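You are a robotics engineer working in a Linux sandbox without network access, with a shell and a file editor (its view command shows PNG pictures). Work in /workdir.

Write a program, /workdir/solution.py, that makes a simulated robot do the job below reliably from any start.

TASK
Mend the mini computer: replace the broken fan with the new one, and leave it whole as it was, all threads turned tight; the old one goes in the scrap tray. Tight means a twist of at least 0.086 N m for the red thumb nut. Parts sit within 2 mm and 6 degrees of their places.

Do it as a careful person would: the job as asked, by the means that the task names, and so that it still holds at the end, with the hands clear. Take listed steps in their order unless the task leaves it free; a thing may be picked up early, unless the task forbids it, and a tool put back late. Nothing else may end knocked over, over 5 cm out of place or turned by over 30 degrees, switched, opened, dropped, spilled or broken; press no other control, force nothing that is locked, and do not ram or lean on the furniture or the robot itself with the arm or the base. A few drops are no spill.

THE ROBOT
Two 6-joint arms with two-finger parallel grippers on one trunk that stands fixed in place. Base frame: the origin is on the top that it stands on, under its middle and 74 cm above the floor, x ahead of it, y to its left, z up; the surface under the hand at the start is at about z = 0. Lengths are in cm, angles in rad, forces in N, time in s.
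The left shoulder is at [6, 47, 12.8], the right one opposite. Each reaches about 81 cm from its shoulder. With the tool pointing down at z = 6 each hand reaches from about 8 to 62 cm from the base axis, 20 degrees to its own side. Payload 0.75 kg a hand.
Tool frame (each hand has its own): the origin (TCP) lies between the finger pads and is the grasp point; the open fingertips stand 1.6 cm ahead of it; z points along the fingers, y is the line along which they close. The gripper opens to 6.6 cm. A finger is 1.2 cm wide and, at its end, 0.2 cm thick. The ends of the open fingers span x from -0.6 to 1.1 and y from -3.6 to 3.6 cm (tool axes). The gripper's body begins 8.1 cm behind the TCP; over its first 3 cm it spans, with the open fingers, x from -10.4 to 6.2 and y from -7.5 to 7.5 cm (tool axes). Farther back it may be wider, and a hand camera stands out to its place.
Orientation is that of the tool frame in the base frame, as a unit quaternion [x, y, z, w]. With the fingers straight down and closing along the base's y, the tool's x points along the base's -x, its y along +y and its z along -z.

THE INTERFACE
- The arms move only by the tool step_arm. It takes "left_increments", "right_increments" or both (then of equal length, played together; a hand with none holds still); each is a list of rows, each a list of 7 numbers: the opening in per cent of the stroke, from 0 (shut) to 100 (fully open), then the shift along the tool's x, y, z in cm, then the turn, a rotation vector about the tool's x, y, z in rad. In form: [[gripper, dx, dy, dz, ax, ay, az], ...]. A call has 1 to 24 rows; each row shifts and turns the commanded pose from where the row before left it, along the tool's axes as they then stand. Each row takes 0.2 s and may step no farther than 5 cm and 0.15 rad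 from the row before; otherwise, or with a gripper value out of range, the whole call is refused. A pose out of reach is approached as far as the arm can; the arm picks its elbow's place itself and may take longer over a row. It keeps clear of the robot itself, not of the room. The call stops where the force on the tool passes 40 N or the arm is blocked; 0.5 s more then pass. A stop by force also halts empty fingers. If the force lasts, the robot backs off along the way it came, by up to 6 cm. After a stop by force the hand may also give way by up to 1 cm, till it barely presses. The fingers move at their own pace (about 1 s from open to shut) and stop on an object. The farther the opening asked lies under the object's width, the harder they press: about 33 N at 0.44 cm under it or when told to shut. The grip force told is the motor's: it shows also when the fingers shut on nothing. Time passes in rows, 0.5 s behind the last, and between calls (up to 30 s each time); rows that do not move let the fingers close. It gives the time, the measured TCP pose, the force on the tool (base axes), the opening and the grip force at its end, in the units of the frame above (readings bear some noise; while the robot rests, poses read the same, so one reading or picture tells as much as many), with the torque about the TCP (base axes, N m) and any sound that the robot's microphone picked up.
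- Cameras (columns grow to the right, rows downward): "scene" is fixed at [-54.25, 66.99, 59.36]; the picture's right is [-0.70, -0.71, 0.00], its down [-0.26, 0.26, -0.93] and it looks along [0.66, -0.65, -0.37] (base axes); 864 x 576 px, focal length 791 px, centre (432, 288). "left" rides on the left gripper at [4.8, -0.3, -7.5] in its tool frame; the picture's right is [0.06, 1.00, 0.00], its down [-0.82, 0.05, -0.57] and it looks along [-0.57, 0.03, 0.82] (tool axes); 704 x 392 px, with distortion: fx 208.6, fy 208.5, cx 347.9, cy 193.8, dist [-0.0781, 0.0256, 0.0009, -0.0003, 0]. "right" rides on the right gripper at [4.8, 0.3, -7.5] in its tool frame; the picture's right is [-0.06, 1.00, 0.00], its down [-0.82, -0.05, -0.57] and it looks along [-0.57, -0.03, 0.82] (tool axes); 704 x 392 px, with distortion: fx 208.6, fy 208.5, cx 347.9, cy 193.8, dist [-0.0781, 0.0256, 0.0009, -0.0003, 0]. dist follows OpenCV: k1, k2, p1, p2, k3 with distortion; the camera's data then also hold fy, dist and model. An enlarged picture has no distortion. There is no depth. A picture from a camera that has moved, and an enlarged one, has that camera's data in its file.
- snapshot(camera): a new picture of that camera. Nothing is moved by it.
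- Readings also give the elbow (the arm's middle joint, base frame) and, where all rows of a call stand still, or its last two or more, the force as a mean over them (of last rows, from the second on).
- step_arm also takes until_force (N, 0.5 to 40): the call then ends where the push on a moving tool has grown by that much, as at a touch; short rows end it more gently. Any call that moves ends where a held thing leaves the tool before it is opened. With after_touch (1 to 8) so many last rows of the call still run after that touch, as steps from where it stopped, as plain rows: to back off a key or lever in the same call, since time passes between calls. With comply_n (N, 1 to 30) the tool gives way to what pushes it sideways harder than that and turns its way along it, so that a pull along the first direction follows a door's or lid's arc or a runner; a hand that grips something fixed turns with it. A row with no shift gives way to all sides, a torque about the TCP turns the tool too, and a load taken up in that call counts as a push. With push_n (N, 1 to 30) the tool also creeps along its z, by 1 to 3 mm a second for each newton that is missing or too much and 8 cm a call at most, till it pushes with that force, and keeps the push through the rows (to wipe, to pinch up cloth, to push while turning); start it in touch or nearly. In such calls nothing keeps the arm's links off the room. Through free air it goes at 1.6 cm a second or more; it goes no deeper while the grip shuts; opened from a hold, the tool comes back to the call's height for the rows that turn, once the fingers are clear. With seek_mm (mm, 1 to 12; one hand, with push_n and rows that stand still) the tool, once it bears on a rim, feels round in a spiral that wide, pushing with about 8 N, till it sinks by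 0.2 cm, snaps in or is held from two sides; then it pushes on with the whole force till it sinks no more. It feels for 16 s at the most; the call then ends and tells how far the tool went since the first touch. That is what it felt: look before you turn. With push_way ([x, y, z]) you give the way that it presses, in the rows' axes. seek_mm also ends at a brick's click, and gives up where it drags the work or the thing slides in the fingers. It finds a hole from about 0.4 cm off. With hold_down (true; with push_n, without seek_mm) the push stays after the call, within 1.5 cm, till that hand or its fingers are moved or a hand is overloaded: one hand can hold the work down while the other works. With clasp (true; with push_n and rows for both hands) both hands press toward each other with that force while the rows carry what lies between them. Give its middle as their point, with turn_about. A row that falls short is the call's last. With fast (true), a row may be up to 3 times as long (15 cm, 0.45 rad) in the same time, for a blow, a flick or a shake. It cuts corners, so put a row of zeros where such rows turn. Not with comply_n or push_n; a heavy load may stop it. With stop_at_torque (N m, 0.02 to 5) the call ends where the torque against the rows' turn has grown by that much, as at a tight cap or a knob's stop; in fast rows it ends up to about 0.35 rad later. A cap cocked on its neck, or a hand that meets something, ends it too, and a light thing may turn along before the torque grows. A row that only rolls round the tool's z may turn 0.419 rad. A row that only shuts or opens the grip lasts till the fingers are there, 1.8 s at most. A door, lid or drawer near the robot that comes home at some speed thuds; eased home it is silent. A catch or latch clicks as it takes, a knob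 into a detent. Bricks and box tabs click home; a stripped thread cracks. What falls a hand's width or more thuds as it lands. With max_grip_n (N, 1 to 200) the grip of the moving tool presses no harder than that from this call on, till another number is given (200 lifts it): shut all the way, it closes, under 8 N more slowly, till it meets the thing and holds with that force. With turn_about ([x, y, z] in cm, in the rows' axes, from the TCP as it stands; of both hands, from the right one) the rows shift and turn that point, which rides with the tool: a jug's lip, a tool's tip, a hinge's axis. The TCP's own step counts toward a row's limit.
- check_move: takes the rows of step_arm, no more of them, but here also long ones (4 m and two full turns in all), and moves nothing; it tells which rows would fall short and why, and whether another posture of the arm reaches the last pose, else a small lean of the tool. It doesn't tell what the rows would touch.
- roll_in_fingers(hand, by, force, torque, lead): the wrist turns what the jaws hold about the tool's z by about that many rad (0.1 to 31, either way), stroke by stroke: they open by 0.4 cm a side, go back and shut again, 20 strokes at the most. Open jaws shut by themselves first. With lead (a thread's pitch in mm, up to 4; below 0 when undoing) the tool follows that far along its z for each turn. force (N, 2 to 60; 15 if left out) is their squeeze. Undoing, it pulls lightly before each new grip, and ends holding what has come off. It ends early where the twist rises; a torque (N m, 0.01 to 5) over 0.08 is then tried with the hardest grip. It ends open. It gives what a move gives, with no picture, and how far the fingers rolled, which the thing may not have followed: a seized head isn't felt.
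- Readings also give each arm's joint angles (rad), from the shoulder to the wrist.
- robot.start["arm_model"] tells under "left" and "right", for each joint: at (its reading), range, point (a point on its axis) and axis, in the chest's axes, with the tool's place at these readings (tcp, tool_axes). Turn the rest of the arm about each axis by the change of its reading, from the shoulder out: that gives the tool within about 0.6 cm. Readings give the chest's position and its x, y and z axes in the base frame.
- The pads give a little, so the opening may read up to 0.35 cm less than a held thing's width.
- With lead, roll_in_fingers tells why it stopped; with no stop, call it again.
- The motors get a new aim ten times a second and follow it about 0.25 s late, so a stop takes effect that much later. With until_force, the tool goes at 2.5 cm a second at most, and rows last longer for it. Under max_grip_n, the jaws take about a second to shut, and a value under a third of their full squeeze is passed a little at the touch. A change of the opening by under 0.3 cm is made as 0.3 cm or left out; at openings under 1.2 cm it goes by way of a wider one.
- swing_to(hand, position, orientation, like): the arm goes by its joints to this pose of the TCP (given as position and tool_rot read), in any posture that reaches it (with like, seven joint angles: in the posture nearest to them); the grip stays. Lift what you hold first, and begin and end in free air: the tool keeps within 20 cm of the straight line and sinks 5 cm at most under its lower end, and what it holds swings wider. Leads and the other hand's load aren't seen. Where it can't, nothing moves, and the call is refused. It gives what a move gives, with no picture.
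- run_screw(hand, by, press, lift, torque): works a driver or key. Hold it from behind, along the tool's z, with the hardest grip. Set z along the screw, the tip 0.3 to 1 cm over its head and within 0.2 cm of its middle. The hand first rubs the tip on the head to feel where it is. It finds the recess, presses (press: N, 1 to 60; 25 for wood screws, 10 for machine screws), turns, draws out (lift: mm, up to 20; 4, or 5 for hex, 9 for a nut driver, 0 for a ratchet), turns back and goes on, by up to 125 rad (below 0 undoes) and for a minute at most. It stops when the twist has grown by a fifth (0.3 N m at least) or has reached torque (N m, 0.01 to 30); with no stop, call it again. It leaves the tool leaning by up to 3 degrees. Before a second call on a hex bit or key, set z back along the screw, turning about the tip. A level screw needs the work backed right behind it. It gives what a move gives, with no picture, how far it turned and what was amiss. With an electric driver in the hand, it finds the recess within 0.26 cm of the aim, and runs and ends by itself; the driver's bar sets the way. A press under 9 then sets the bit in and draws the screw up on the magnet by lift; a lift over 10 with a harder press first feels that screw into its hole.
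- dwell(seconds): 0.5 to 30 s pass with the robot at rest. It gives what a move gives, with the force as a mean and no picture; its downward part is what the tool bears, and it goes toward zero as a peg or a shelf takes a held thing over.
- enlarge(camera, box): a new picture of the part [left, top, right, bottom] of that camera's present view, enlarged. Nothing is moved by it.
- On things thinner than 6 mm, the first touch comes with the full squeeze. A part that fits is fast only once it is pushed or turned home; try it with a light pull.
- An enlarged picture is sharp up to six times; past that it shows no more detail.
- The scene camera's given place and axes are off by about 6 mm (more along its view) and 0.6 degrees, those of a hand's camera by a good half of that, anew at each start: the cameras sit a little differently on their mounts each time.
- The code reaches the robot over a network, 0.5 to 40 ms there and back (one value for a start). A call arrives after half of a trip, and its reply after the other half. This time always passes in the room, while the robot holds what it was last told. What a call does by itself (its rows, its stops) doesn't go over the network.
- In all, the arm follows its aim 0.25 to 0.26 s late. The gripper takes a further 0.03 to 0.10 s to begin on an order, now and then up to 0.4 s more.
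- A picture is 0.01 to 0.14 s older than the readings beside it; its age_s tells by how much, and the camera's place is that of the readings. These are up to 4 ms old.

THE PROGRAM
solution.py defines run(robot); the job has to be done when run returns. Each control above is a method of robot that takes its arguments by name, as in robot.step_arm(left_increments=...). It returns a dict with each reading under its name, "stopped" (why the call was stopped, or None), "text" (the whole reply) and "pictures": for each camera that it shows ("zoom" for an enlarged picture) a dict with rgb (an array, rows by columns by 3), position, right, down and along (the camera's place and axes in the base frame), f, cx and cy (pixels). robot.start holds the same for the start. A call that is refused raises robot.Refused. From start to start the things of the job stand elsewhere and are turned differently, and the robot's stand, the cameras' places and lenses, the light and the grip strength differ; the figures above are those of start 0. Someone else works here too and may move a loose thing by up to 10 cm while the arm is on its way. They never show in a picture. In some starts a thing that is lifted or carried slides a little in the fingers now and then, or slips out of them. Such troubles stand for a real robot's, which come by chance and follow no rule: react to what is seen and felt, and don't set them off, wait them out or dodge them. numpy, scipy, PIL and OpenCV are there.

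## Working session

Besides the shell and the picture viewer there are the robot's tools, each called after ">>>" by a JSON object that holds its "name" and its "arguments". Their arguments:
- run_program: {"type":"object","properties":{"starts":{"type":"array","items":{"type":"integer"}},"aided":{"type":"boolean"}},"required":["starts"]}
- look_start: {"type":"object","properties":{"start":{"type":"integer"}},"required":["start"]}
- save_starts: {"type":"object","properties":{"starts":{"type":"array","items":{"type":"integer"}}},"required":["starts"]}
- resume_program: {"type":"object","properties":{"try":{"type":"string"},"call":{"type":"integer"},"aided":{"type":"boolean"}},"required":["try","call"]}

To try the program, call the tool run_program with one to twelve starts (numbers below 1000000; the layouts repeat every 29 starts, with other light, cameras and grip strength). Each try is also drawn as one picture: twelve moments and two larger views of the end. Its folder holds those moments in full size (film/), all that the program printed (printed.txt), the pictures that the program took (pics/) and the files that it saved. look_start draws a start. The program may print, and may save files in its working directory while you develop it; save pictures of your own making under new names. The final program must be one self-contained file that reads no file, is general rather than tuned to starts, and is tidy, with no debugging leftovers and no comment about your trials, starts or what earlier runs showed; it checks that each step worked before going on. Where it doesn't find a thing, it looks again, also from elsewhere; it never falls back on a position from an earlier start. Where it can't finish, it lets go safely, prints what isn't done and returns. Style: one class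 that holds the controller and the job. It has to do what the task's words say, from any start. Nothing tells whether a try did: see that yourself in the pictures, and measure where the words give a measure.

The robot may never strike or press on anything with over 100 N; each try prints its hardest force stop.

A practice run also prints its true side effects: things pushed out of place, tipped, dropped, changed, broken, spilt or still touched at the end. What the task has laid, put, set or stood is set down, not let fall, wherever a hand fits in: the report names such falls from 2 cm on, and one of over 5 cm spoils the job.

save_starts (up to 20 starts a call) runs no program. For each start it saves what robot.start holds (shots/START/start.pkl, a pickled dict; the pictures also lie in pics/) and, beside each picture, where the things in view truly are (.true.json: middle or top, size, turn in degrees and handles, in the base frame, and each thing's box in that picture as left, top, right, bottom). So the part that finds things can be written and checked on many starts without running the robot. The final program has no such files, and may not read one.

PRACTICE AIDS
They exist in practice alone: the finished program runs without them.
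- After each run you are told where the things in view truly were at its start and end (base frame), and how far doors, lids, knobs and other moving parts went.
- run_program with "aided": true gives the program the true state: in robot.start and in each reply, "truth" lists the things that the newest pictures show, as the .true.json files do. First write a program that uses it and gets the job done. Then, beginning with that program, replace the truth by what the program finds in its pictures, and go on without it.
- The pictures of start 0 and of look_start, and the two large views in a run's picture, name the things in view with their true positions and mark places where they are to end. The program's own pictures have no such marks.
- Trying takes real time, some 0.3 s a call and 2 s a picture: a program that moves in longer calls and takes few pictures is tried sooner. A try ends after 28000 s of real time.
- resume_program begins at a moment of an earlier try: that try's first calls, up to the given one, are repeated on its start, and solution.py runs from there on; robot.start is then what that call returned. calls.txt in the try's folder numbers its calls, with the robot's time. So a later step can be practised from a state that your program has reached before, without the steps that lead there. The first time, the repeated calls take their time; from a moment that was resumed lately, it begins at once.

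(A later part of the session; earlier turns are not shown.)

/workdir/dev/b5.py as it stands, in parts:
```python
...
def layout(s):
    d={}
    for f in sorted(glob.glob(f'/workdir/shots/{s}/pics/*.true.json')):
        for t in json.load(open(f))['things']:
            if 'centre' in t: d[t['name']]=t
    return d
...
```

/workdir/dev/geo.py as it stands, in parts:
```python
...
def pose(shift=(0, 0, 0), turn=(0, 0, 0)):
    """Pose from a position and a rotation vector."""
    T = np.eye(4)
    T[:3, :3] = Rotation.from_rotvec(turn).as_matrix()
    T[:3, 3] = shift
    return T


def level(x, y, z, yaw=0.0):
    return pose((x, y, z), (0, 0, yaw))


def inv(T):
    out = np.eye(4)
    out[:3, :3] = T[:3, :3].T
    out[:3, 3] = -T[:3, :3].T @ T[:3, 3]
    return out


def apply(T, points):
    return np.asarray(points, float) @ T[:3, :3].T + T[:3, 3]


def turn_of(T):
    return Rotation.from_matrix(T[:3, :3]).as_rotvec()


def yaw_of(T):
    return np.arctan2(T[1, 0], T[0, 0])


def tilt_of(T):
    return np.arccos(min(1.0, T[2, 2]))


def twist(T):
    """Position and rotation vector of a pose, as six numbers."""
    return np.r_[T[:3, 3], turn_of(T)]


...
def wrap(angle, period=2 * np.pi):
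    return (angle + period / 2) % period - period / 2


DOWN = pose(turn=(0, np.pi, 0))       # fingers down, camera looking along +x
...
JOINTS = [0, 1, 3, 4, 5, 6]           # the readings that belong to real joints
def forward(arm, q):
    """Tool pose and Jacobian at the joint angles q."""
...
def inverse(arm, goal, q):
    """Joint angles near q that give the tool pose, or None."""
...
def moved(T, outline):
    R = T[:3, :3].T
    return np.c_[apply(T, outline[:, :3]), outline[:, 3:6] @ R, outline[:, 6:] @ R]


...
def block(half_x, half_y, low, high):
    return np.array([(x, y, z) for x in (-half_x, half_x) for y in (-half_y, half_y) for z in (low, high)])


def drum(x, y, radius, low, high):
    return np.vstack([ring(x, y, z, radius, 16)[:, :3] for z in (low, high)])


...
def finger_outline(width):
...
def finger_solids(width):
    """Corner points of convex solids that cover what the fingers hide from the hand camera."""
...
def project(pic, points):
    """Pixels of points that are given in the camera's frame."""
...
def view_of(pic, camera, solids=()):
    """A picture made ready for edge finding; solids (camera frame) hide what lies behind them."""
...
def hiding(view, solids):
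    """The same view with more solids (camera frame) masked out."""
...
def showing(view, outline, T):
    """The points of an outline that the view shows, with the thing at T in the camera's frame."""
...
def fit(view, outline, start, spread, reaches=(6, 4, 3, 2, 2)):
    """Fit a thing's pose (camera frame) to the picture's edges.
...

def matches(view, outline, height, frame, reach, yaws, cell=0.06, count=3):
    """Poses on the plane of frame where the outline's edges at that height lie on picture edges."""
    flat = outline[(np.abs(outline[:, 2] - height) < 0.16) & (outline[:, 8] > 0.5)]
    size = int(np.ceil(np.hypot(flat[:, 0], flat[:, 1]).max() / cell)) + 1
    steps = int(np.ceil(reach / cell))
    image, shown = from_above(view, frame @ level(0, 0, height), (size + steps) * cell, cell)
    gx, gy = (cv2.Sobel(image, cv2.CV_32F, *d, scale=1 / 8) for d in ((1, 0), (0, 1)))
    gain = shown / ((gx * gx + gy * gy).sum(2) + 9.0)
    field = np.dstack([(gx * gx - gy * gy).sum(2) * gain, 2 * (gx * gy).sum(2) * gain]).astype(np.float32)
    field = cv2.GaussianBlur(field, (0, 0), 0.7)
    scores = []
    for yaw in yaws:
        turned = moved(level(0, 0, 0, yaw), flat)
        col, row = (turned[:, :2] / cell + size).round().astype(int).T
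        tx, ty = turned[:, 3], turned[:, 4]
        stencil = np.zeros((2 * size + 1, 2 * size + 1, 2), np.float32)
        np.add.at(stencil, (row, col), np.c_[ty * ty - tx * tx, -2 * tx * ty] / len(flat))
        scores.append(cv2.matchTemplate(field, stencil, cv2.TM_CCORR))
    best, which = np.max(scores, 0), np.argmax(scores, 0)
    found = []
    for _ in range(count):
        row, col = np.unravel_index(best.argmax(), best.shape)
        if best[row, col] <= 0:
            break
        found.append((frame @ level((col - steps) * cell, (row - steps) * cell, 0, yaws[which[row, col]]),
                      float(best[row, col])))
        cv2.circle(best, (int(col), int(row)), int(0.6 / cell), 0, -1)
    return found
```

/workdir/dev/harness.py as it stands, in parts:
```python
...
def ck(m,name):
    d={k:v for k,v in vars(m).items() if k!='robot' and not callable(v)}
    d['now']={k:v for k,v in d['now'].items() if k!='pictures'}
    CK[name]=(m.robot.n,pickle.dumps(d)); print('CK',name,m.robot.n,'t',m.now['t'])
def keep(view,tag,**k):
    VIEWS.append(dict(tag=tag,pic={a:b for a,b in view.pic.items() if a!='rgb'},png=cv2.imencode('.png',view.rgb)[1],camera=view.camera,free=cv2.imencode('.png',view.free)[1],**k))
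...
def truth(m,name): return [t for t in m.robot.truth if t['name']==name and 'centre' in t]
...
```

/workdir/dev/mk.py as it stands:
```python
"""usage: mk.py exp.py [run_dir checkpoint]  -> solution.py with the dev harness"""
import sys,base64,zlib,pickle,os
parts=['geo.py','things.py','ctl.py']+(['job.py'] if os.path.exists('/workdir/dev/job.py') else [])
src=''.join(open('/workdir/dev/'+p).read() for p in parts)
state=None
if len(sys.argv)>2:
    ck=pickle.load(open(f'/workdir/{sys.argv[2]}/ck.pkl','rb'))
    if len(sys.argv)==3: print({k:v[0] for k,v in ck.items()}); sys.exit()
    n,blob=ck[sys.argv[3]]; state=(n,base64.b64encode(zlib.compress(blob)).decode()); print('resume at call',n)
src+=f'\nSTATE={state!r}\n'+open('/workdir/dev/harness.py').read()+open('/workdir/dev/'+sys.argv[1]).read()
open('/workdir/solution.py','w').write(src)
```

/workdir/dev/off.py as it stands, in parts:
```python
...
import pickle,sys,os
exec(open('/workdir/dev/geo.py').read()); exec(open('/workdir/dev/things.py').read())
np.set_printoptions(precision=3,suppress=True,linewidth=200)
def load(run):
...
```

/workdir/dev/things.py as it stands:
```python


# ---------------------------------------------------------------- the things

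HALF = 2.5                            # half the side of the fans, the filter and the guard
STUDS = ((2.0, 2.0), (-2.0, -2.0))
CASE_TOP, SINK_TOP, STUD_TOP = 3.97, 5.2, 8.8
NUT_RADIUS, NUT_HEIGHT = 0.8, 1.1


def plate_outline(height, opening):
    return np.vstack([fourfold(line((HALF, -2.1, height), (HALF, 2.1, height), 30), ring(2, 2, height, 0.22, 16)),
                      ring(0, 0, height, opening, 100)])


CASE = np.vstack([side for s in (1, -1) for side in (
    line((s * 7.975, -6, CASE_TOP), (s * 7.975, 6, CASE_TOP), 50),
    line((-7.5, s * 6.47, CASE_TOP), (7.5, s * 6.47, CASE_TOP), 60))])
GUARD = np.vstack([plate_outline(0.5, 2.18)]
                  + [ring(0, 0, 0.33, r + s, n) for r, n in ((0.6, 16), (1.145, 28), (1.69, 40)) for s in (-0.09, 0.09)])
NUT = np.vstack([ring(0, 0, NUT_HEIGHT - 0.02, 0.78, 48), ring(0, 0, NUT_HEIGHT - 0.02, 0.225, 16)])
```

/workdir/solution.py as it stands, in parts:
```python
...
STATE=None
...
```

View /workdir/m1.png

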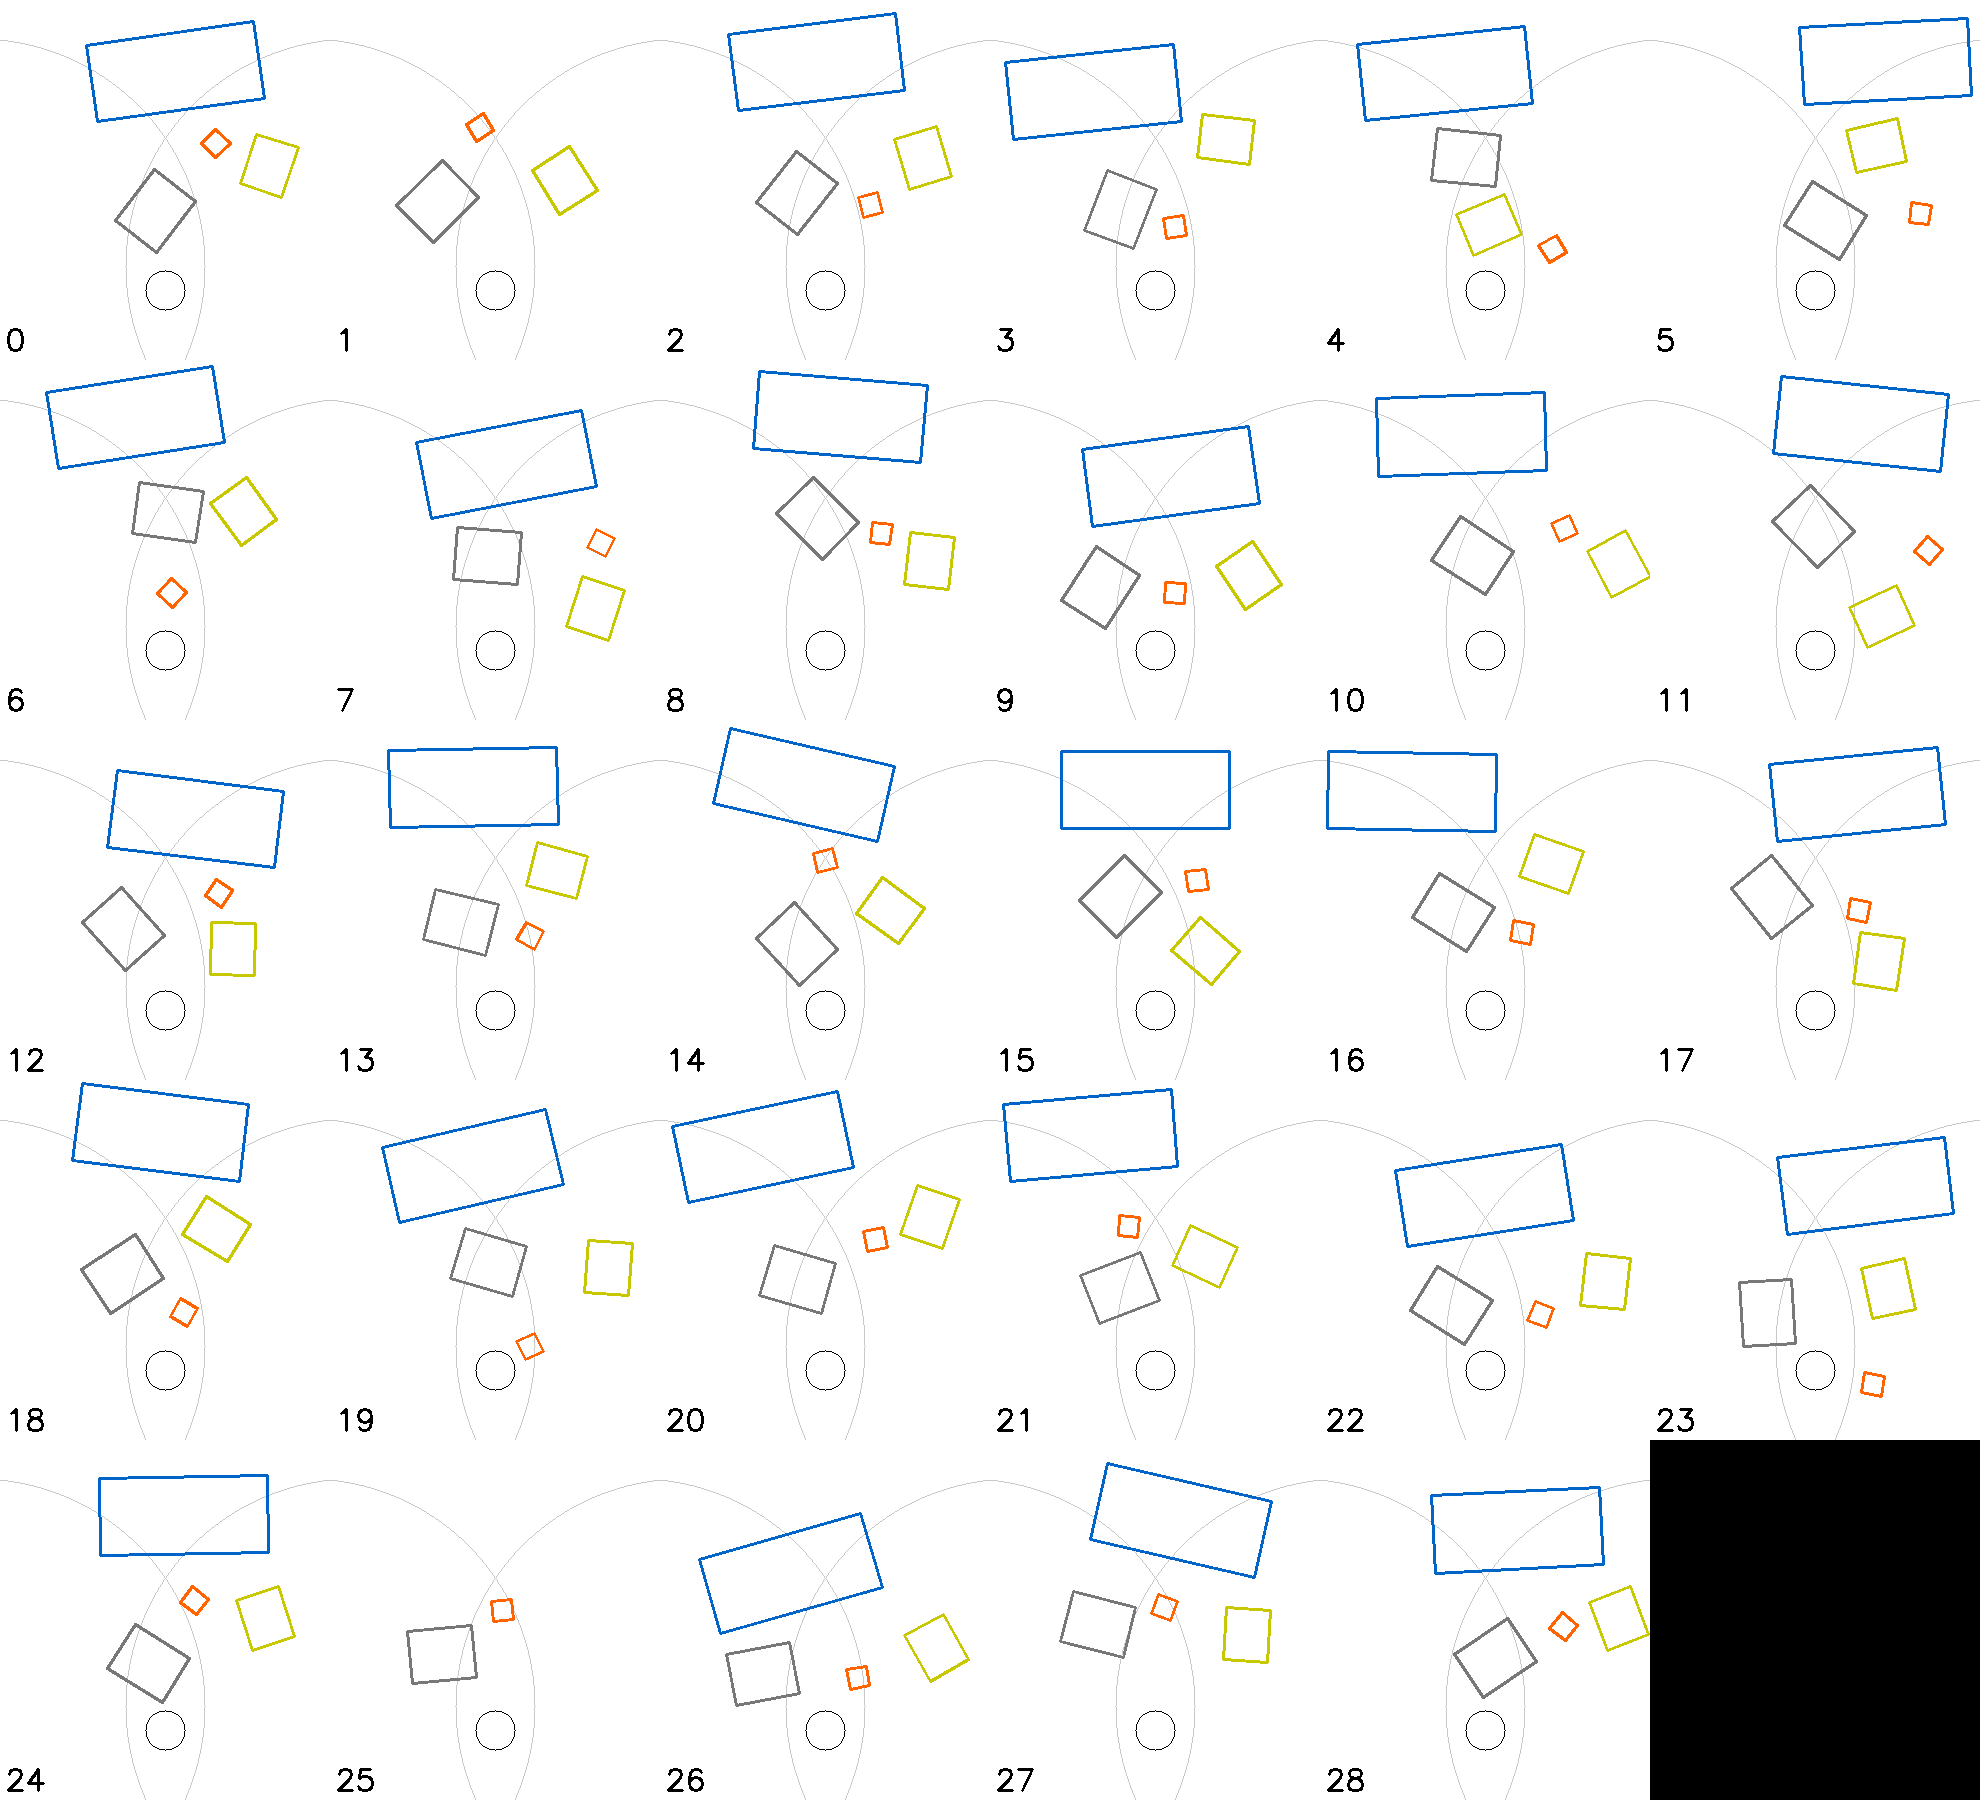

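```bash
cd /workdir; cat > dev/b6.py <<'EOF'
__name__='x'; exec(open('/workdir/dev/b5.py').read())
g=np.stack(np.meshgrid(np.arange(0,46,.5),np.arange(-20,25,.5)),-1).reshape(-1,2)
def dist(t):
    p=apply(inv(level(*t['centre'][:2],0,np.radians(t['yaw']))),np.c_[g,0*g[:,0]])[:,:2]
    return np.linalg.norm(np.maximum(np.abs(p)-np.array(t['size'][:2])/2,0),axis=1)
dL,dR=(np.hypot(g[:,0]-6,g[:,1]-y) for y in(47,-47))
for s in range(29):
    d=layout(s)
    if s==1: d['leaflet']=dict(centre=[58,5,0],size=[42,19.3],yaw=90)
    out=[]
    for fan,mast,xmax in((1,12,99),(0,12,99),(1,12,24),(1,10,24)):
        ok=(np.hypot(*g.T)>mast)&(g[:,0]<xmax)
        for n,c in(('mini computer',5.5),('scrap tray',5),('leaflet',6),('new fan',5*fan-1e-9)):
            if n in d: ok&=dist(d[n])>=c
        cost=np.where(ok,np.maximum(dL,dR),99); i=cost.argmin(); out.append((round(cost[i],1),tuple(g[i].tolist())))
    print(s,[(float(a),b) for a,b in out])
EOF
python3 dev/b6.py; python3 - <<'EOF'
import pickle
s=pickle.load(open('/workdir/shots/3/start.pkl','rb')); print(s['arm_model']['left']['range']); print(s.keys())
EOF
```

```text
0 [(53.2, (10.5, -6.0)), (53.2, (10.5, -6.0)), (53.2, (10.5, -6.0)), (51.6, (9.0, -4.5))]
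1 [(47.4, (12.5, 0.0)), (47.4, (12.5, 0.0)), (47.4, (12.5, 0.0)), (47.2, (10.5, 0.0))]
2 [(47.4, (12.5, 0.0)), (47.4, (12.5, 0.0)), (47.4, (12.5, 0.0)), (47.2, (10.5, 0.0))]
3 [(53.5, (31.5, 0.0)), (48.9, (12.0, -1.5)), (55.6, (8.5, -8.5)), (53.5, (8.0, -6.5))]
4 [(55.6, (8.5, 8.5)), (55.6, (8.5, 8.5)), (55.6, (8.5, 8.5)), (54.0, (7.5, -7.0))]
5 [(54.2, (33.0, 0.0)), (54.2, (33.0, 0.0)), (54.6, (9.5, 7.5)), (53.1, (8.5, 6.0))]
6 [(50.8, (22.5, 1.0)), (47.4, (12.5, 0.0)), (50.8, (22.5, 1.0)), (50.8, (22.5, 1.0))]
7 [(50.8, (11.5, 3.5)), (50.8, (11.5, 3.5)), (50.8, (11.5, 3.5)), (47.2, (10.5, 0.0))]
8 [(47.4, (12.5, 0.0)), (47.4, (12.5, 0.0)), (47.4, (12.5, 0.0)), (47.2, (10.5, 0.0))]
9 [(50.0, (23.0, 0.0)), (47.4, (12.5, 0.0)), (50.0, (23.0, 0.0)), (49.7, (10.0, 2.5))]
10 [(52.2, (11.0, -5.0)), (52.2, (11.0, -5.0)), (52.2, (11.0, -5.0)), (50.6, (9.5, -3.5))]
11 [(47.4, (12.5, 0.0)), (47.4, (12.5, 0.0)), (47.4, (12.5, 0.0)), (47.2, (10.5, 0.0))]
12 [(47.9, (12.0, -0.5)), (47.9, (12.0, -0.5)), (47.9, (12.0, -0.5)), (47.2, (10.5, 0.0))]
13 [(50.4, (12.0, -3.0)), (50.4, (12.0, -3.0)), (50.4, (12.0, -3.0)), (48.7, (10.0, -1.5))]
14 [(51.5, (27.0, 0.0)), (51.5, (27.0, 0.0)), (53.7, (10.5, -6.5)), (52.1, (9.0, -5.0))]
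15 [(47.9, (12.0, 0.5)), (47.9, (12.0, 0.5)), (47.9, (12.0, 0.5)), (47.2, (10.5, 0.0))]
16 [(47.9, (12.0, -0.5)), (47.9, (12.0, -0.5)), (47.9, (12.0, -0.5)), (47.2, (10.5, 0.0))]
17 [(47.4, (12.5, 0.0)), (47.4, (12.5, 0.0)), (47.4, (12.5, 0.0)), (47.2, (10.5, 0.0))]
18 [(50.8, (11.5, 3.5)), (47.4, (12.5, 0.0)), (50.8, (11.5, 3.5)), (49.7, (10.0, 2.5))]
19 [(47.4, (12.5, 0.0)), (47.4, (12.5, 0.0)), (47.4, (12.5, 0.0)), (47.2, (10.5, 0.0))]
20 [(51.3, (11.5, -4.0)), (51.3, (11.5, -4.0)), (51.3, (11.5, -4.0)), (49.7, (10.0, -2.5))]
21 [(49.9, (12.0, -2.5)), (49.9, (12.0, -2.5)), (49.9, (12.0, -2.5)), (47.2, (10.5, 0.0))]
22 [(50.7, (25.0, 0.0)), (50.7, (25.0, 0.0)), (51.8, (11.5, -4.5)), (50.6, (9.5, -3.5))]
23 [(47.9, (15.0, 0.0)), (47.9, (15.0, 0.0)), (47.9, (15.0, 0.0)), (47.7, (10.0, -0.5))]
24 [(52.1, (28.5, 0.0)), (52.1, (28.5, 0.0)), (54.6, (9.5, -7.5)), (53.5, (8.0, -6.5))]
25 [(47.9, (12.0, -0.5)), (47.9, (12.0, -0.5)), (47.9, (12.0, -0.5)), (47.2, (10.5, 0.0))]
26 [(47.4, (12.5, 0.0)), (47.4, (12.5, 0.0)), (47.4, (12.5, 0.0)), (47.2, (10.5, 0.0))]
27 [(47.4, (12.5, 0.0)), (47.4, (12.5, 0.0)), (47.4, (12.5, 0.0)), (47.2, (10.5, 0.0))]
28 [(53.2, (31.0, 0.0)), (53.2, (31.0, 0.0)), (55.1, (9.0, 8.0)), (54.0, (7.5, 7.0))]
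[[-3.05433, 3.05433], [-1.81514, 1.22173], [0.0, 0.0], [0.03491, 3.10669], [-3.05433, 3.05433], [-1.8326, 2.19911], [-3.05433, 3.05433]]
dict_keys(['stopped', 'text', 't', 'left_position', 'left_tool_rot', 'left_ft_force', 'left_wrist_torque', 'left_gripper_width', 'left_finger_force', 'left_joint angles', 'left_elbow', 'right_position', 'right_tool_rot', 'right_ft_force', 'right_wrist_torque', 'right_gripper_width', 'right_finger_force', 'right_joint angles', 'right_elbow', 'chest position', 'chest axes', 'pictures', 'arm_model'])
```

```bash
cd /workdir
python3 - <<'EOF'
s=open('/workdir/dev/geo.py').read()
s+='''

def track(view, model, T, spread, reaches=(6, 4, 3, 2, 2), parts=None):
    """Fit a model, or only its first parts, starting from the pose T (camera frame)."""
    middle = level(0, 0, model.height)
    outline = np.vstack([showing(hiding(view, [apply(T, s) for s in solids]), part, T)
                         for part, solids in model.parts[:parts]])
    T, share = fit(view, moved(inv(middle), outline), T @ middle, spread, reaches)
    return T @ inv(middle), share


def locate(view, model, guess, reach, turn, doubt):
    """Search a view for a model near a guess (base frame); doubt is that of the camera's tilt.

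    Gives the best pose (camera frame) and its share of edges.
    """
    spread = (0.5, 0.5, 0.2 + 15 * doubt, doubt, doubt, 0.1)
    yaws = np.arange(-turn, turn + 0.01, 0.07) if turn > 0.04 else [0.0]
    best = (None, 0.0)
    for rise in sorted(np.arange(-4, 5) * 0.45, key=abs)[:1 + 2 * int(1 + 45 * doubt)]:
        for place, _ in matches(view, model.parts[0][0], model.height, guess @ level(0, 0, rise), reach, yaws):
            T, share = track(view, model, inv(view.camera) @ place, spread, (8, 6, 4, 3, 2), 1)
            if share > 0.4:
                best = max(best, track(view, model, T, spread, (8, 5, 3, 2, 2)), key=lambda found: found[1])
            if best[1] > 0.8:
                return best
    return best
'''
s=s.replace("cell=0.06, count=3","cell=0.06, count=2")
open('/workdir/dev/geo.py','w').write(s)
EOF
cat > dev/ctl.py <<'EOF'


MOUNTS = {'left': pose((4.8, -0.29, -7.43), np.radians((-28.07, -26.42, 83.60))),
          'right': pose((4.8, 0.29, -7.43), np.radians((-26.90, -28.50, 90.23)))}
DITHER = np.array([0.016, 0.026, -0.021, 0.031, 0.023, 0.039])     # beyond each joint's friction
ROLL = 2.9                            # how far the wrist is rolled either way
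FULL_OPEN = 6.6


class Trouble(Exception):
    """A step did not work."""


class Mender:
    def __init__(self, robot):
        self.robot = robot
        self.now = robot.start
        self.arms = []
        for hand in ('left', 'right'):
            model, chest = robot.start['arm_model'][hand], np.array(robot.start['chest position'])
            tool = pose(model['tcp'] + chest, Rotation.from_matrix(np.transpose(model['tool_axes'])).as_rotvec())
            axes, points = np.array(model['axis'])[JOINTS], np.array(model['point'])[JOINTS] + chest
            axes[5], points[5] = tool[:3, 2], tool[:3, 3]
            arm = SimpleNamespace(
                hand=hand, zero=np.array(model['at'])[JOINTS], points=points, tool=tool,
                axes=axes / np.linalg.norm(axes, axis=1, keepdims=True), offset=np.zeros(6), lag=np.zeros(6),
                mount=MOUNTS[hand], opening=FULL_OPEN, sightings=[], doubt=0.08, held=None, hold=None)
            arm.aim = self.joints(arm)
            self.arms.append(arm)
        self.left, self.right = self.arms
        self.epoch = 0

    # ------------------------------------------------------------ readings
    def joints(self, arm):
        """Joint angles as read, taken from the pose reading, which is the finer one."""
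        rough = np.array(self.now[arm.hand + '_joint angles'])[JOINTS]
        read = pose(self.now[arm.hand + '_position'], Rotation.from_quat(self.now[arm.hand + '_tool_rot']).as_rotvec())
        fine = inverse(arm, read, rough)
        return rough if fine is None else fine

    def tool(self, arm):
        return forward(arm, self.joints(arm) + arm.offset)[0]

    def width(self, arm):
        return self.now[arm.hand + '_gripper_width']

    def force(self, arm):
        return np.array(self.now.get(arm.hand + '_mean force', self.now[arm.hand + '_ft_force']))

    # ------------------------------------------------------------ motion
    def play(self, arm, path, **options):
        """Lead the aim through joint angles, one row each.  Tells whether all rows ran."""
        for first in range(0, len(path), 24):
            rows, last = [], forward(arm, arm.aim)[0]
            for q in path[first:first + 24]:
                here = forward(arm, q)[0]
                rows.append([100 * arm.opening / FULL_OPEN, *(round(float(v), 6) for v in twist(inv(last) @ here))])
                last, arm.aim = here, np.array(q)
            self.now = self.robot.step_arm(**{arm.hand + '_increments': rows}, **options)
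            if self.now['stopped'] or 'out of reach' in self.now['text']:
                print('CUT', self.now['stopped'], [l for l in self.now['text'].split('\n') if 'out of reach' in l])
                arm.aim, arm.lag = self.joints(arm), np.zeros(6)
                return False
        return True

    def aim_for(self, arm, goal, near=None):
        """The aim that brings the tool to a true pose."""
        q = inverse(arm, goal, (arm.aim if near is None else near) - arm.lag + arm.offset)
        if q is None:
            raise Trouble('a place is out of reach')
        return q - arm.offset + arm.lag

    def route(self, arm, goal, stride):
        """Joint path from the aim along a straight line to a true tool pose."""
        start = forward(arm, arm.aim - arm.lag + arm.offset)[0]
        shift, turn = goal[:3, 3] - start[:3, 3], turn_of(inv(start) @ goal)
        n = int(max(np.linalg.norm(shift) / 2, np.linalg.norm(turn) / 0.3)) + 1
        knots = [arm.aim]
        for s in np.arange(1, n + 1) / n:
            knots.append(self.aim_for(arm, pose(shift * s) @ start @ pose(turn=turn * s), knots[-1]))
        knots = np.array(knots)
        unwind = np.clip(wrap(knots[-1, 5]), -3.0, 3.0) - knots[-1, 5]
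        knots[:, 5] += np.linspace(0, unwind, n + 1)
        rows = int(max(np.linalg.norm(shift) / stride, np.linalg.norm(turn + (0, 0, unwind)) / 0.13)) + 1
        at = np.arange(1, rows + 1) / rows * n
        return list(np.transpose([np.interp(at, np.arange(n + 1), k) for k in knots.T]))

    def move(self, arm, goal, stride=2.5, rest=2, **options):
        path = self.route(arm, goal, stride)
        return self.play(arm, path + path[-1:] * rest, **options)

    def shake(self, arm, end, size=1.0, rows=22):
        """Take the aim to end under a dying dither, which leaves no joint held off by its friction."""
        start = arm.aim
        return self.play(arm, [start + (end - start) * min(1, (k + 1) / 6) + DITHER * size * (-1) ** k * (1 - k / rows)
                               for k in range(rows)] + [end, end])

    def settle(self, arm, goal, within=0.1, height=0.2, tries=8):
        """Bring the tool to a true pose, that closely sideways and in height.  Tells whether it is there."""
        for n in range(tries):
            self.shake(arm, self.aim_for(arm, goal))
            arm.lag = arm.lag + (arm.aim - self.joints(arm) - arm.lag) * max(0.8 / (n + 1), 0.25)
            miss = twist(inv(goal) @ self.tool(arm))
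            if np.linalg.norm(miss * (1, 1, 0, 2, 2, 2)) < within and abs(miss[2]) < height:
                break
        print('  settle', n + 1, (miss * [10, 10, 10, 57, 57, 57]).round(1))
        return n < tries - 1

    def dip(self, arm, depth, stride=0.1):
        """Lower the aim by the shoulder alone, which disturbs the tool's place sideways the least."""
        change = -depth / forward(arm, arm.aim)[1][2, 1] * np.eye(6)[1]
        rows = int(abs(depth) / stride) + 1
        return self.play(arm, [arm.aim + change * min(1, (k + 1) / rows) for k in range(rows + 2)])

    def roll(self, arm, end, stride=0.4, **options):
        """Roll the wrist to that angle."""
        change = (end - arm.aim[5]) * np.eye(6)[5]
        rows = int(abs(change[5]) / stride) + 1
        return self.play(arm, [arm.aim + change * min(1, (k + 1) / rows) for k in range(rows + 2)], **options)

    def jaws(self, arm, opening, **options):
        arm.opening = opening
        self.play(arm, [arm.aim] * 3, **options)

    # ------------------------------------------------------------ seeing
    def look(self, arm, points=None):
        """A picture of the hand camera, enlarged around the given points if there are any."""
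        camera = self.tool(arm) @ arm.mount
        if points is None:
            pic = self.robot.snapshot(camera=arm.hand)['pictures'][arm.hand]
            arm.lens = {k: v for k, v in pic.items() if k != 'rgb'}
            arm.size = np.array(pic['rgb'].shape[1::-1])
        else:
            u = project(arm.lens, apply(inv(camera), points))
            low, high = np.clip(u.min(0), 0, arm.size - 40), np.clip(u.max(0), 40, arm.size)
            half = arm.size * np.clip(((high - low) / arm.size).max(), 0.19, 0.7) / 2
            middle = np.clip((low + high) / 2, half, arm.size - half)
            pic = self.robot.enlarge(camera=arm.hand, box=[int(v) for v in (*(middle - half), *(middle + half))])
            pic = pic['pictures']['zoom']
        view = view_of(pic, camera, [apply(inv(arm.mount), s) for s in finger_solids(self.width(arm))])
        view.joints = self.joints(arm)
        return view

    def find_mount(self, arm):
        """Measure from the open fingers where the camera sits on the hand."""
        outline = finger_outline(self.width(arm))
        T = inv(MOUNTS[arm.hand])
        for points, reaches in ((None, (12, 10, 8, 6, 4, 3, 2, 2)), (apply(self.tool(arm), block(1.5, 3.9, 0, 2.2)), (6, 4, 3, 2, 2))):
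            view = view_of(self.look(arm, points).pic, None)
            T, share = fit(view, outline, T, (0.4, 0.4, 0.4, 0.003, 0.003, 0.006), reaches)
            arm.mount = inv(T)
        print('mount', arm.hand, arm.mount[:3, 3].round(2), np.degrees(turn_of(T @ MOUNTS[arm.hand])).round(2), share)

    def calibrate(self, arm):
        """Fit the joints' offsets to the sightings of things that lay level at known heights."""
        def misses(offset):
            seen, out = [forward(arm, s.joints + offset)[0] @ s.in_tool for s in arm.sightings], [offset / 0.07]
            for group in sorted({s.group for s in arm.sightings}):
                members = [(T, s) for T, s in zip(seen, arm.sightings) if s.group == group]
                xy = np.mean([T[:2, 3] for T, _ in members], 0)
                yaws = wrap(np.array([yaw_of(T) - yaw_of(members[0][0]) for T, _ in members]), np.pi / 2)
                for (T, s), yaw in zip(members, yaws - yaws.mean()):
                    out += [np.r_[(T[:2, 3] - xy) / 0.04, (T[2, 3] - s.height) / 0.05, yaw / 0.004, T[:2, 2] / 0.005] / s.noise]
            q = arm.sightings[0].joints
            return np.concatenate(out + [(forward(arm, q + offset)[0] - forward(arm, q)[0])[:3, 3] / 0.7])
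        result = least_squares(misses, arm.offset, loss='soft_l1')
        arm.offset = result.x
        print('calib', np.degrees(arm.offset).round(2), np.abs(result.fun[6:-3]).reshape(-1, 6).mean(0).round(2))
EOF
cat > dev/x5.py <<'EOF'
def pc_model(m,skip=None):
    nuts=[(moved(level(x,y,z),NUT),drum(x,y,.8,7.8,z+1.1)) for k,((x,y),z) in enumerate(zip(STUDS,m.nutz)) if z]
    hid=[s for _,s in nuts]+[drum(x,y,.25,7.8,8.8) for x,y in STUDS]
    return SimpleNamespace(height=7.8,parts=[(moved(level(0,0,7.3),GUARD),hid),(CASE,[block(2.9,2.9,4,7.9)]+hid)])
def see_pc(m,arm,reach,turn,tag,cal=False):
    view=m.look(arm,apply(m.P,np.vstack([block(3+reach,3+reach,6,9),block(6,5,4,4)])))
    mod=pc_model(m)
    T,s=locate(view,mod,m.P,reach,turn,arm.doubt)
    if cal:
        arm.sightings.append(SimpleNamespace(group=0,joints=view.joints,in_tool=arm.mount@T@level(0,0,7.8),height=7.8,noise=1))
        m.calibrate(arm); arm.doubt=.02
    m.P=P=m.tool(arm)@arm.mount@T
    zs=[]
    for (x,y),z in zip(STUDS,m.nutz):
        if z:
            N,sn=fit(view,NUT,T@level(x,y,z),(.005,.005,.3,.001,.001,.001),(6,4,3,2)); zs.append((round(float((inv(T)@N)[2,3]),3),round(sn,2)))
    keep(view,tag,T=T)
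    print(tag,round(s,2),(P@level(0,0,7.8))[:3,3],np.degrees([yaw_of(P),tilt_of(P)]),zs)
    return zs
def prep(m):
    L,R=m.left,m.right
    t=truth(m,'mini computer')[0]; m.P=P=level(*t['centre'][:2],0,np.radians(t['yaw'])); m.nutz=[7.8,7.8]
    m.move(R,level(28,-40,28)@DOWN)
    m.move(L,level(*P[:2,3],19)@DOWN,rest=3)
    m.find_mount(L)
    see_pc(m,L,3,.15,'v0',True)
    for i,(x,y,z,a) in enumerate([(0,0,15,0),(2,4,16,-.8),(2,-4,16,.8),(0,0,11.5,2.),(0,0,11.5,-2)]):
        m.move(L,level(m.P[0,3]+x,m.P[1,3]+y,z,a)@DOWN,rest=3)
        see_pc(m,L,1.2,.07,f'v{i+1}',True)
    L.doubt=.01
    ck(m,'cal')
def at_roll(m,arm,place,roll):
    q=m.aim_for(arm,place@DOWN); return place@DOWN@pose(turn=(0,0,roll-q[5]))
def exp(m):
    L,R=m.left,m.right
    if not STATE: prep(m)
    x,y=STUDS[0]
    m.jaws(L,2.8)
    m.move(L,at_roll(m,L,m.P@level(x,y,11.5),ROLL)); m.settle(L,at_roll(m,L,m.P@level(x,y,11.5),ROLL),.15)
    for n in range(12):
        zs=see_pc(m,L,.4,0,f's{n}'); m.nutz[0]=zs[0][0]
        G=at_roll(m,L,m.P@level(x,y,m.nutz[0]+.35+1.6),ROLL)
        m.settle(L,G,.08,.15)
        m.jaws(L,0,max_grip_n=30 if n==0 else 15); p0=m.tool(L)
        print('   shut',m.width(L),m.now['left_finger_force'],twist(inv(G)@p0)[:3]*10)
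        for r in ((2.85,2.8,2.7,2.5,2.,0,-ROLL) if n==0 else (-ROLL,)):
            m.roll(L,r)
            print('   rolled',r,m.joints(L)[5].round(3),m.width(L),(m.tool(L)-p0)[:3,3]*10,m.force(L),m.now['left_wrist_torque'])
        m.jaws(L,2.8); m.roll(L,ROLL)
        ck(m,f's{n}')
    see_pc(m,L,.4,0,'end')
EOF
python3 dev/mk.py x5.py
```

```text
(no output)
```

>>> {"name": "run_program", "arguments": {"starts": [13], "aided": true}}

```text
start 13: the program ran to its end; ended at 21 s after 18 calls; force stops 0; side effects: none; picture: runs/015_start13/film.png
truly, at the start (base frame, cm): mini computer middle [22.1, 8.7, 4.4], turned -104.0 degrees; new fan middle [18.7, -8.7, 0.8], turned -28.0 degrees; dust filter middle [22.1, 8.7, 7.0], turned -104.0 degrees; finger guard middle [22.1, 8.7, 7.5], turned -104.0 degrees; red thumb nut middle [20.6, 11.2, 8.3], turned -104.0 degrees; red thumb nut middle [23.5, 6.3, 8.3], turned -104.0 degrees; broken fan middle [22.1, 8.7, 5.9], turned -104.0 degrees; scrap tray top [34.9, -15.4, 0.4], turned 165.0 degrees; scrap tray middle [34.9, -15.4, 1.4], turned 165.0 degrees; leaflet middle [55.8, 5.5, 13.3], turned -89.0 degrees
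truly, at the end (base frame, cm): mini computer middle [22.1, 8.7, 4.4], turned -104.0 degrees; new fan middle [18.7, -8.7, 0.8], turned -28.0 degrees; dust filter middle [22.1, 8.7, 7.0], turned -104.0 degrees; finger guard middle [22.1, 8.7, 7.5], turned -104.0 degrees; red thumb nut middle [20.6, 11.2, 8.3], turned -104.0 degrees; red thumb nut middle [23.5, 6.3, 8.3], turned -104.0 degrees; broken fan middle [22.1, 8.7, 5.9], turned -104.0 degrees; scrap tray top [34.9, -15.4, 0.4], turned 165.0 degrees; scrap tray middle [34.9, -15.4, 1.4], turned 165.0 degrees; leaflet middle [55.8, 5.5, 13.3], turned -89.0 degrees
.28 0.27 0.25 0.23 0.45]
v2 0.93 [22.483  9.016  7.782] [-104.375    0.202] [(7.775, 0.87), (7.784, 0.89)]
calib [ 2.12  0.6  -0.31 -4.35 -2.65 -2.86] [0.19 0.44 0.13 0.22 0.18 0.4 ]
v3 0.99 [22.542  8.642  7.797] [-105.148    0.176] [(7.796, 0.92), (7.792, 0.88)]
CUT None ['left hand out of reach, approached as far as the arm can: row 10 (row 10: joint 6 at its end (1 is at the shoulder); short by 0.3 cm and 0.052 rad)']
calib [ 2.08  0.46 -0.1  -4.3  -2.75 -2.92] [0.16 0.62 0.23 0.23 0.26 0.4 ]
v4 0.94 [22.532  8.654  7.824] [-105.106    0.098] [(7.817, 0.91), (7.78, 0.83)]
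CUT None ['left hand out of reach, approached as far as the arm can: row 1 (row 1: joint 6 at its end (1 is at the shoulder); short by 0.2 cm and 0.122 rad)']
calib [ 2.06  0.38  0.03 -4.28 -2.81 -2.96] [0.18 0.67 0.28 0.24 0.29 0.38]
v5 0.94 [22.528  8.699  7.817] [-105.051    0.087] [(7.845, 0.8), (7.781, 0.83)]
CK cal 15 t 18.2
CUT None ['left hand out of reach, approached as far as the arm can: row 1 (row 1: joint 6 at its end (1 is at the shoulder); short by 0.1 cm and 0.122 rad)']
Traceback (most recent call last):
  File "solution.py", line 547, in run
    try: exp(m)
         ~~~^^^
  File "solution.py", line 588, in exp
    m.move(L,at_roll(m,L,m.P@level(x,y,11.5),ROLL)); m.settle(L,at_roll(m,L,m.P@level(x,y,11.5),ROLL),.15)
                                                     ~~~~~~~~^^^^^^^^^^^^^^^^^^^^^^^^^^^^^^^^^^^^^^^^^^^^^
  File "solution.py", line 446, in settle
    self.shake(arm, self.aim_for(arm, goal))
    ~~~~~~~~~~^^^^^^^^^^^^^^^^^^^^^^^^^^^^^^
  File "solution.py", line 440, in shake
    return self.play(arm, [start + (end - start) * min(1, (k + 1) / 6) + DITHER * size * (-1) ** k * (1 - k / rows)
           ~~~~~~~~~^^^^^^^^^^^^^^^^^^^^^^^^^^^^^^^^^^^^^^^^^^^^^^^^^^^^^^^^^^^^^^^^^^^^^^^^^^^^^^^^^^^^^^^^^^^^^^^
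  File "solution.py", line 404, in play
    self.now = self.robot.step_arm(**{arm.hand + '_increments': rows}, **options)
               ~~~~~~~~~~~~~~~~~~~^^^^^^^^^^^^^^^^^^^^^^^^^^^^^^^^^^^^^^^^^^^^^^^
  File "solution.py", line 523, in g
    s.n+=1; r=f(**k)
              ~^^^^^
Refused: row 1 steps farther than a row can; nothing moved
```

```bash
cd /workdir; cat runs/015_start13/printed.txt | head -60
```

```text
mount left [ 5.12 -0.19 -8.  ] [ 0.05 -0.24  0.06] 1.0
calib [ 1.96 -1.18  2.2  -4.35 -3.58 -0.36] [0.   0.   0.05 0.   0.11 0.07]
v0 0.97 [22.423  9.503  7.802] [-107.476    0.037] [(7.76, 1.0), (7.773, 0.89)]
calib [ 1.98 -0.53  1.29 -4.37 -3.1  -2.94] [0.68 0.07 0.1  0.26 0.21 0.05]
v1 0.96 [22.4    9.249  7.796] [-105.01     0.041] [(7.789, 0.97), (7.788, 0.88)]
calib [ 2.01 -0.09  0.64 -4.33 -2.95 -3.46] [0.3  0.28 0.27 0.25 0.23 0.45]
v2 0.93 [22.483  9.016  7.782] [-104.375    0.202] [(7.775, 0.87), (7.784, 0.89)]
calib [ 2.12  0.6  -0.31 -4.35 -2.65 -2.86] [0.19 0.44 0.13 0.22 0.18 0.4 ]
v3 0.99 [22.542  8.642  7.797] [-105.148    0.176] [(7.796, 0.92), (7.792, 0.88)]
CUT None ['left hand out of reach, approached as far as the arm can: row 10 (row 10: joint 6 at its end (1 is at the shoulder); short by 0.3 cm and 0.052 rad)']
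calib [ 2.08  0.46 -0.1  -4.3  -2.75 -2.92] [0.16 0.62 0.23 0.23 0.26 0.4 ]
v4 0.94 [22.532  8.654  7.824] [-105.106    0.098] [(7.817, 0.91), (7.78, 0.83)]
CUT None ['left hand out of reach, approached as far as the arm can: row 1 (row 1: joint 6 at its end (1 is at the shoulder); short by 0.2 cm and 0.122 rad)']
calib [ 2.06  0.38  0.03 -4.28 -2.81 -2.96] [0.18 0.67 0.28 0.24 0.29 0.38]
v5 0.94 [22.528  8.699  7.817] [-105.051    0.087] [(7.845, 0.8), (7.781, 0.83)]
CK cal 15 t 18.2
CUT None ['left hand out of reach, approached as far as the arm can: row 1 (row 1: joint 6 at its end (1 is at the shoulder); short by 0.1 cm and 0.122 rad)']
Traceback (most recent call last):
  File "solution.py", line 547, in run
    try: exp(m)
         ~~~^^^
  File "solution.py", line 588, in exp
    m.move(L,at_roll(m,L,m.P@level(x,y,11.5),ROLL)); m.settle(L,at_roll(m,L,m.P@level(x,y,11.5),ROLL),.15)
                                                     ~~~~~~~~^^^^^^^^^^^^^^^^^^^^^^^^^^^^^^^^^^^^^^^^^^^^^
  File "solution.py", line 446, in settle
    self.shake(arm, self.aim_for(arm, goal))
    ~~~~~~~~~~^^^^^^^^^^^^^^^^^^^^^^^^^^^^^^
  File "solution.py", line 440, in shake
    return self.play(arm, [start + (end - start) * min(1, (k + 1) / 6) + DITHER * size * (-1) ** k * (1 - k / rows)
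           ~~~~~~~~~^^^^^^^^^^^^^^^^^^^^^^^^^^^^^^^^^^^^^^^^^^^^^^^^^^^^^^^^^^^^^^^^^^^^^^^^^^^^^^^^^^^^^^^^^^^^^^^
  File "solution.py", line 404, in play
    self.now = self.robot.step_arm(**{arm.hand + '_increments': rows}, **options)
               ~~~~~~~~~~~~~~~~~~~^^^^^^^^^^^^^^^^^^^^^^^^^^^^^^^^^^^^^^^^^^^^^^^
  File "solution.py", line 523, in g
    s.n+=1; r=f(**k)
              ~^^^^^
Refused: row 1 steps farther than a row can; nothing moved
```

```bash
cd /workdir; python3 - <<'EOF'
s=open('/workdir/dev/ctl.py').read()
s=s.replace("axes[5], points[5] = tool[:3, 2], tool[:3, 3]","axes[5], points[5] = -tool[:3, 2], tool[:3, 3]")
a=s.index("        for first in range(0, len(path), 24):"); b=s.index("    def aim_for")
s=s[:a]+'''        rows = []
        for q in path:
            step = twist(inv(forward(arm, arm.aim)[0]) @ forward(arm, q)[0])
            most = 0.41 if np.abs(step[:5]).max() < 1e-7 else 0.14
            pieces = int(max(np.linalg.norm(step[:3]) / 4.5, np.abs(q - arm.aim).max() / 0.41,
                             np.linalg.norm(step[3:]) / most)) + 1
            places = [forward(arm, arm.aim + (q - arm.aim) * k / pieces)[0] for k in range(pieces + 1)]
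            rows += [[100 * arm.opening / FULL_OPEN, *twist(inv(a) @ b).round(6).tolist()]
                     for a, b in zip(places, places[1:])]
            arm.aim = np.array(q)
        for first in range(0, len(rows), 24):
            self.now = self.robot.step_arm(**{arm.hand + '_increments': rows[first:first + 24]}, **options)
            if self.now['stopped'] or 'out of reach' in self.now['text']:
                print('CUT', self.now['stopped'], [l for l in self.now['text'].split('\\n') if 'out of reach' in l])
                arm.aim, arm.lag = self.joints(arm), np.zeros(6)
                return False
        return True

'''+s[b:]
open('/workdir/dev/ctl.py','w').write(s)
s=open('/workdir/dev/x5.py').read()
s=s.replace("(0,0,roll-q[5])","(0,0,q[5]-roll)").replace("(0,0,11.5,2.),(0,0,11.5,-2)","(0,0,11.5,1.5),(0,0,11.5,-2)")
s=s.replace("-ROLL","+XX").replace("ROLL","-ROLL").replace("+XX","ROLL").replace("(2.85,2.8,2.7,2.5,2.,0,","(-2.85,-2.8,-2.7,-2.5,-2.,0,")
open('/workdir/dev/x5.py','w').write(s)
EOF
python3 dev/mk.py x5.py
```

```text
(no output)
```

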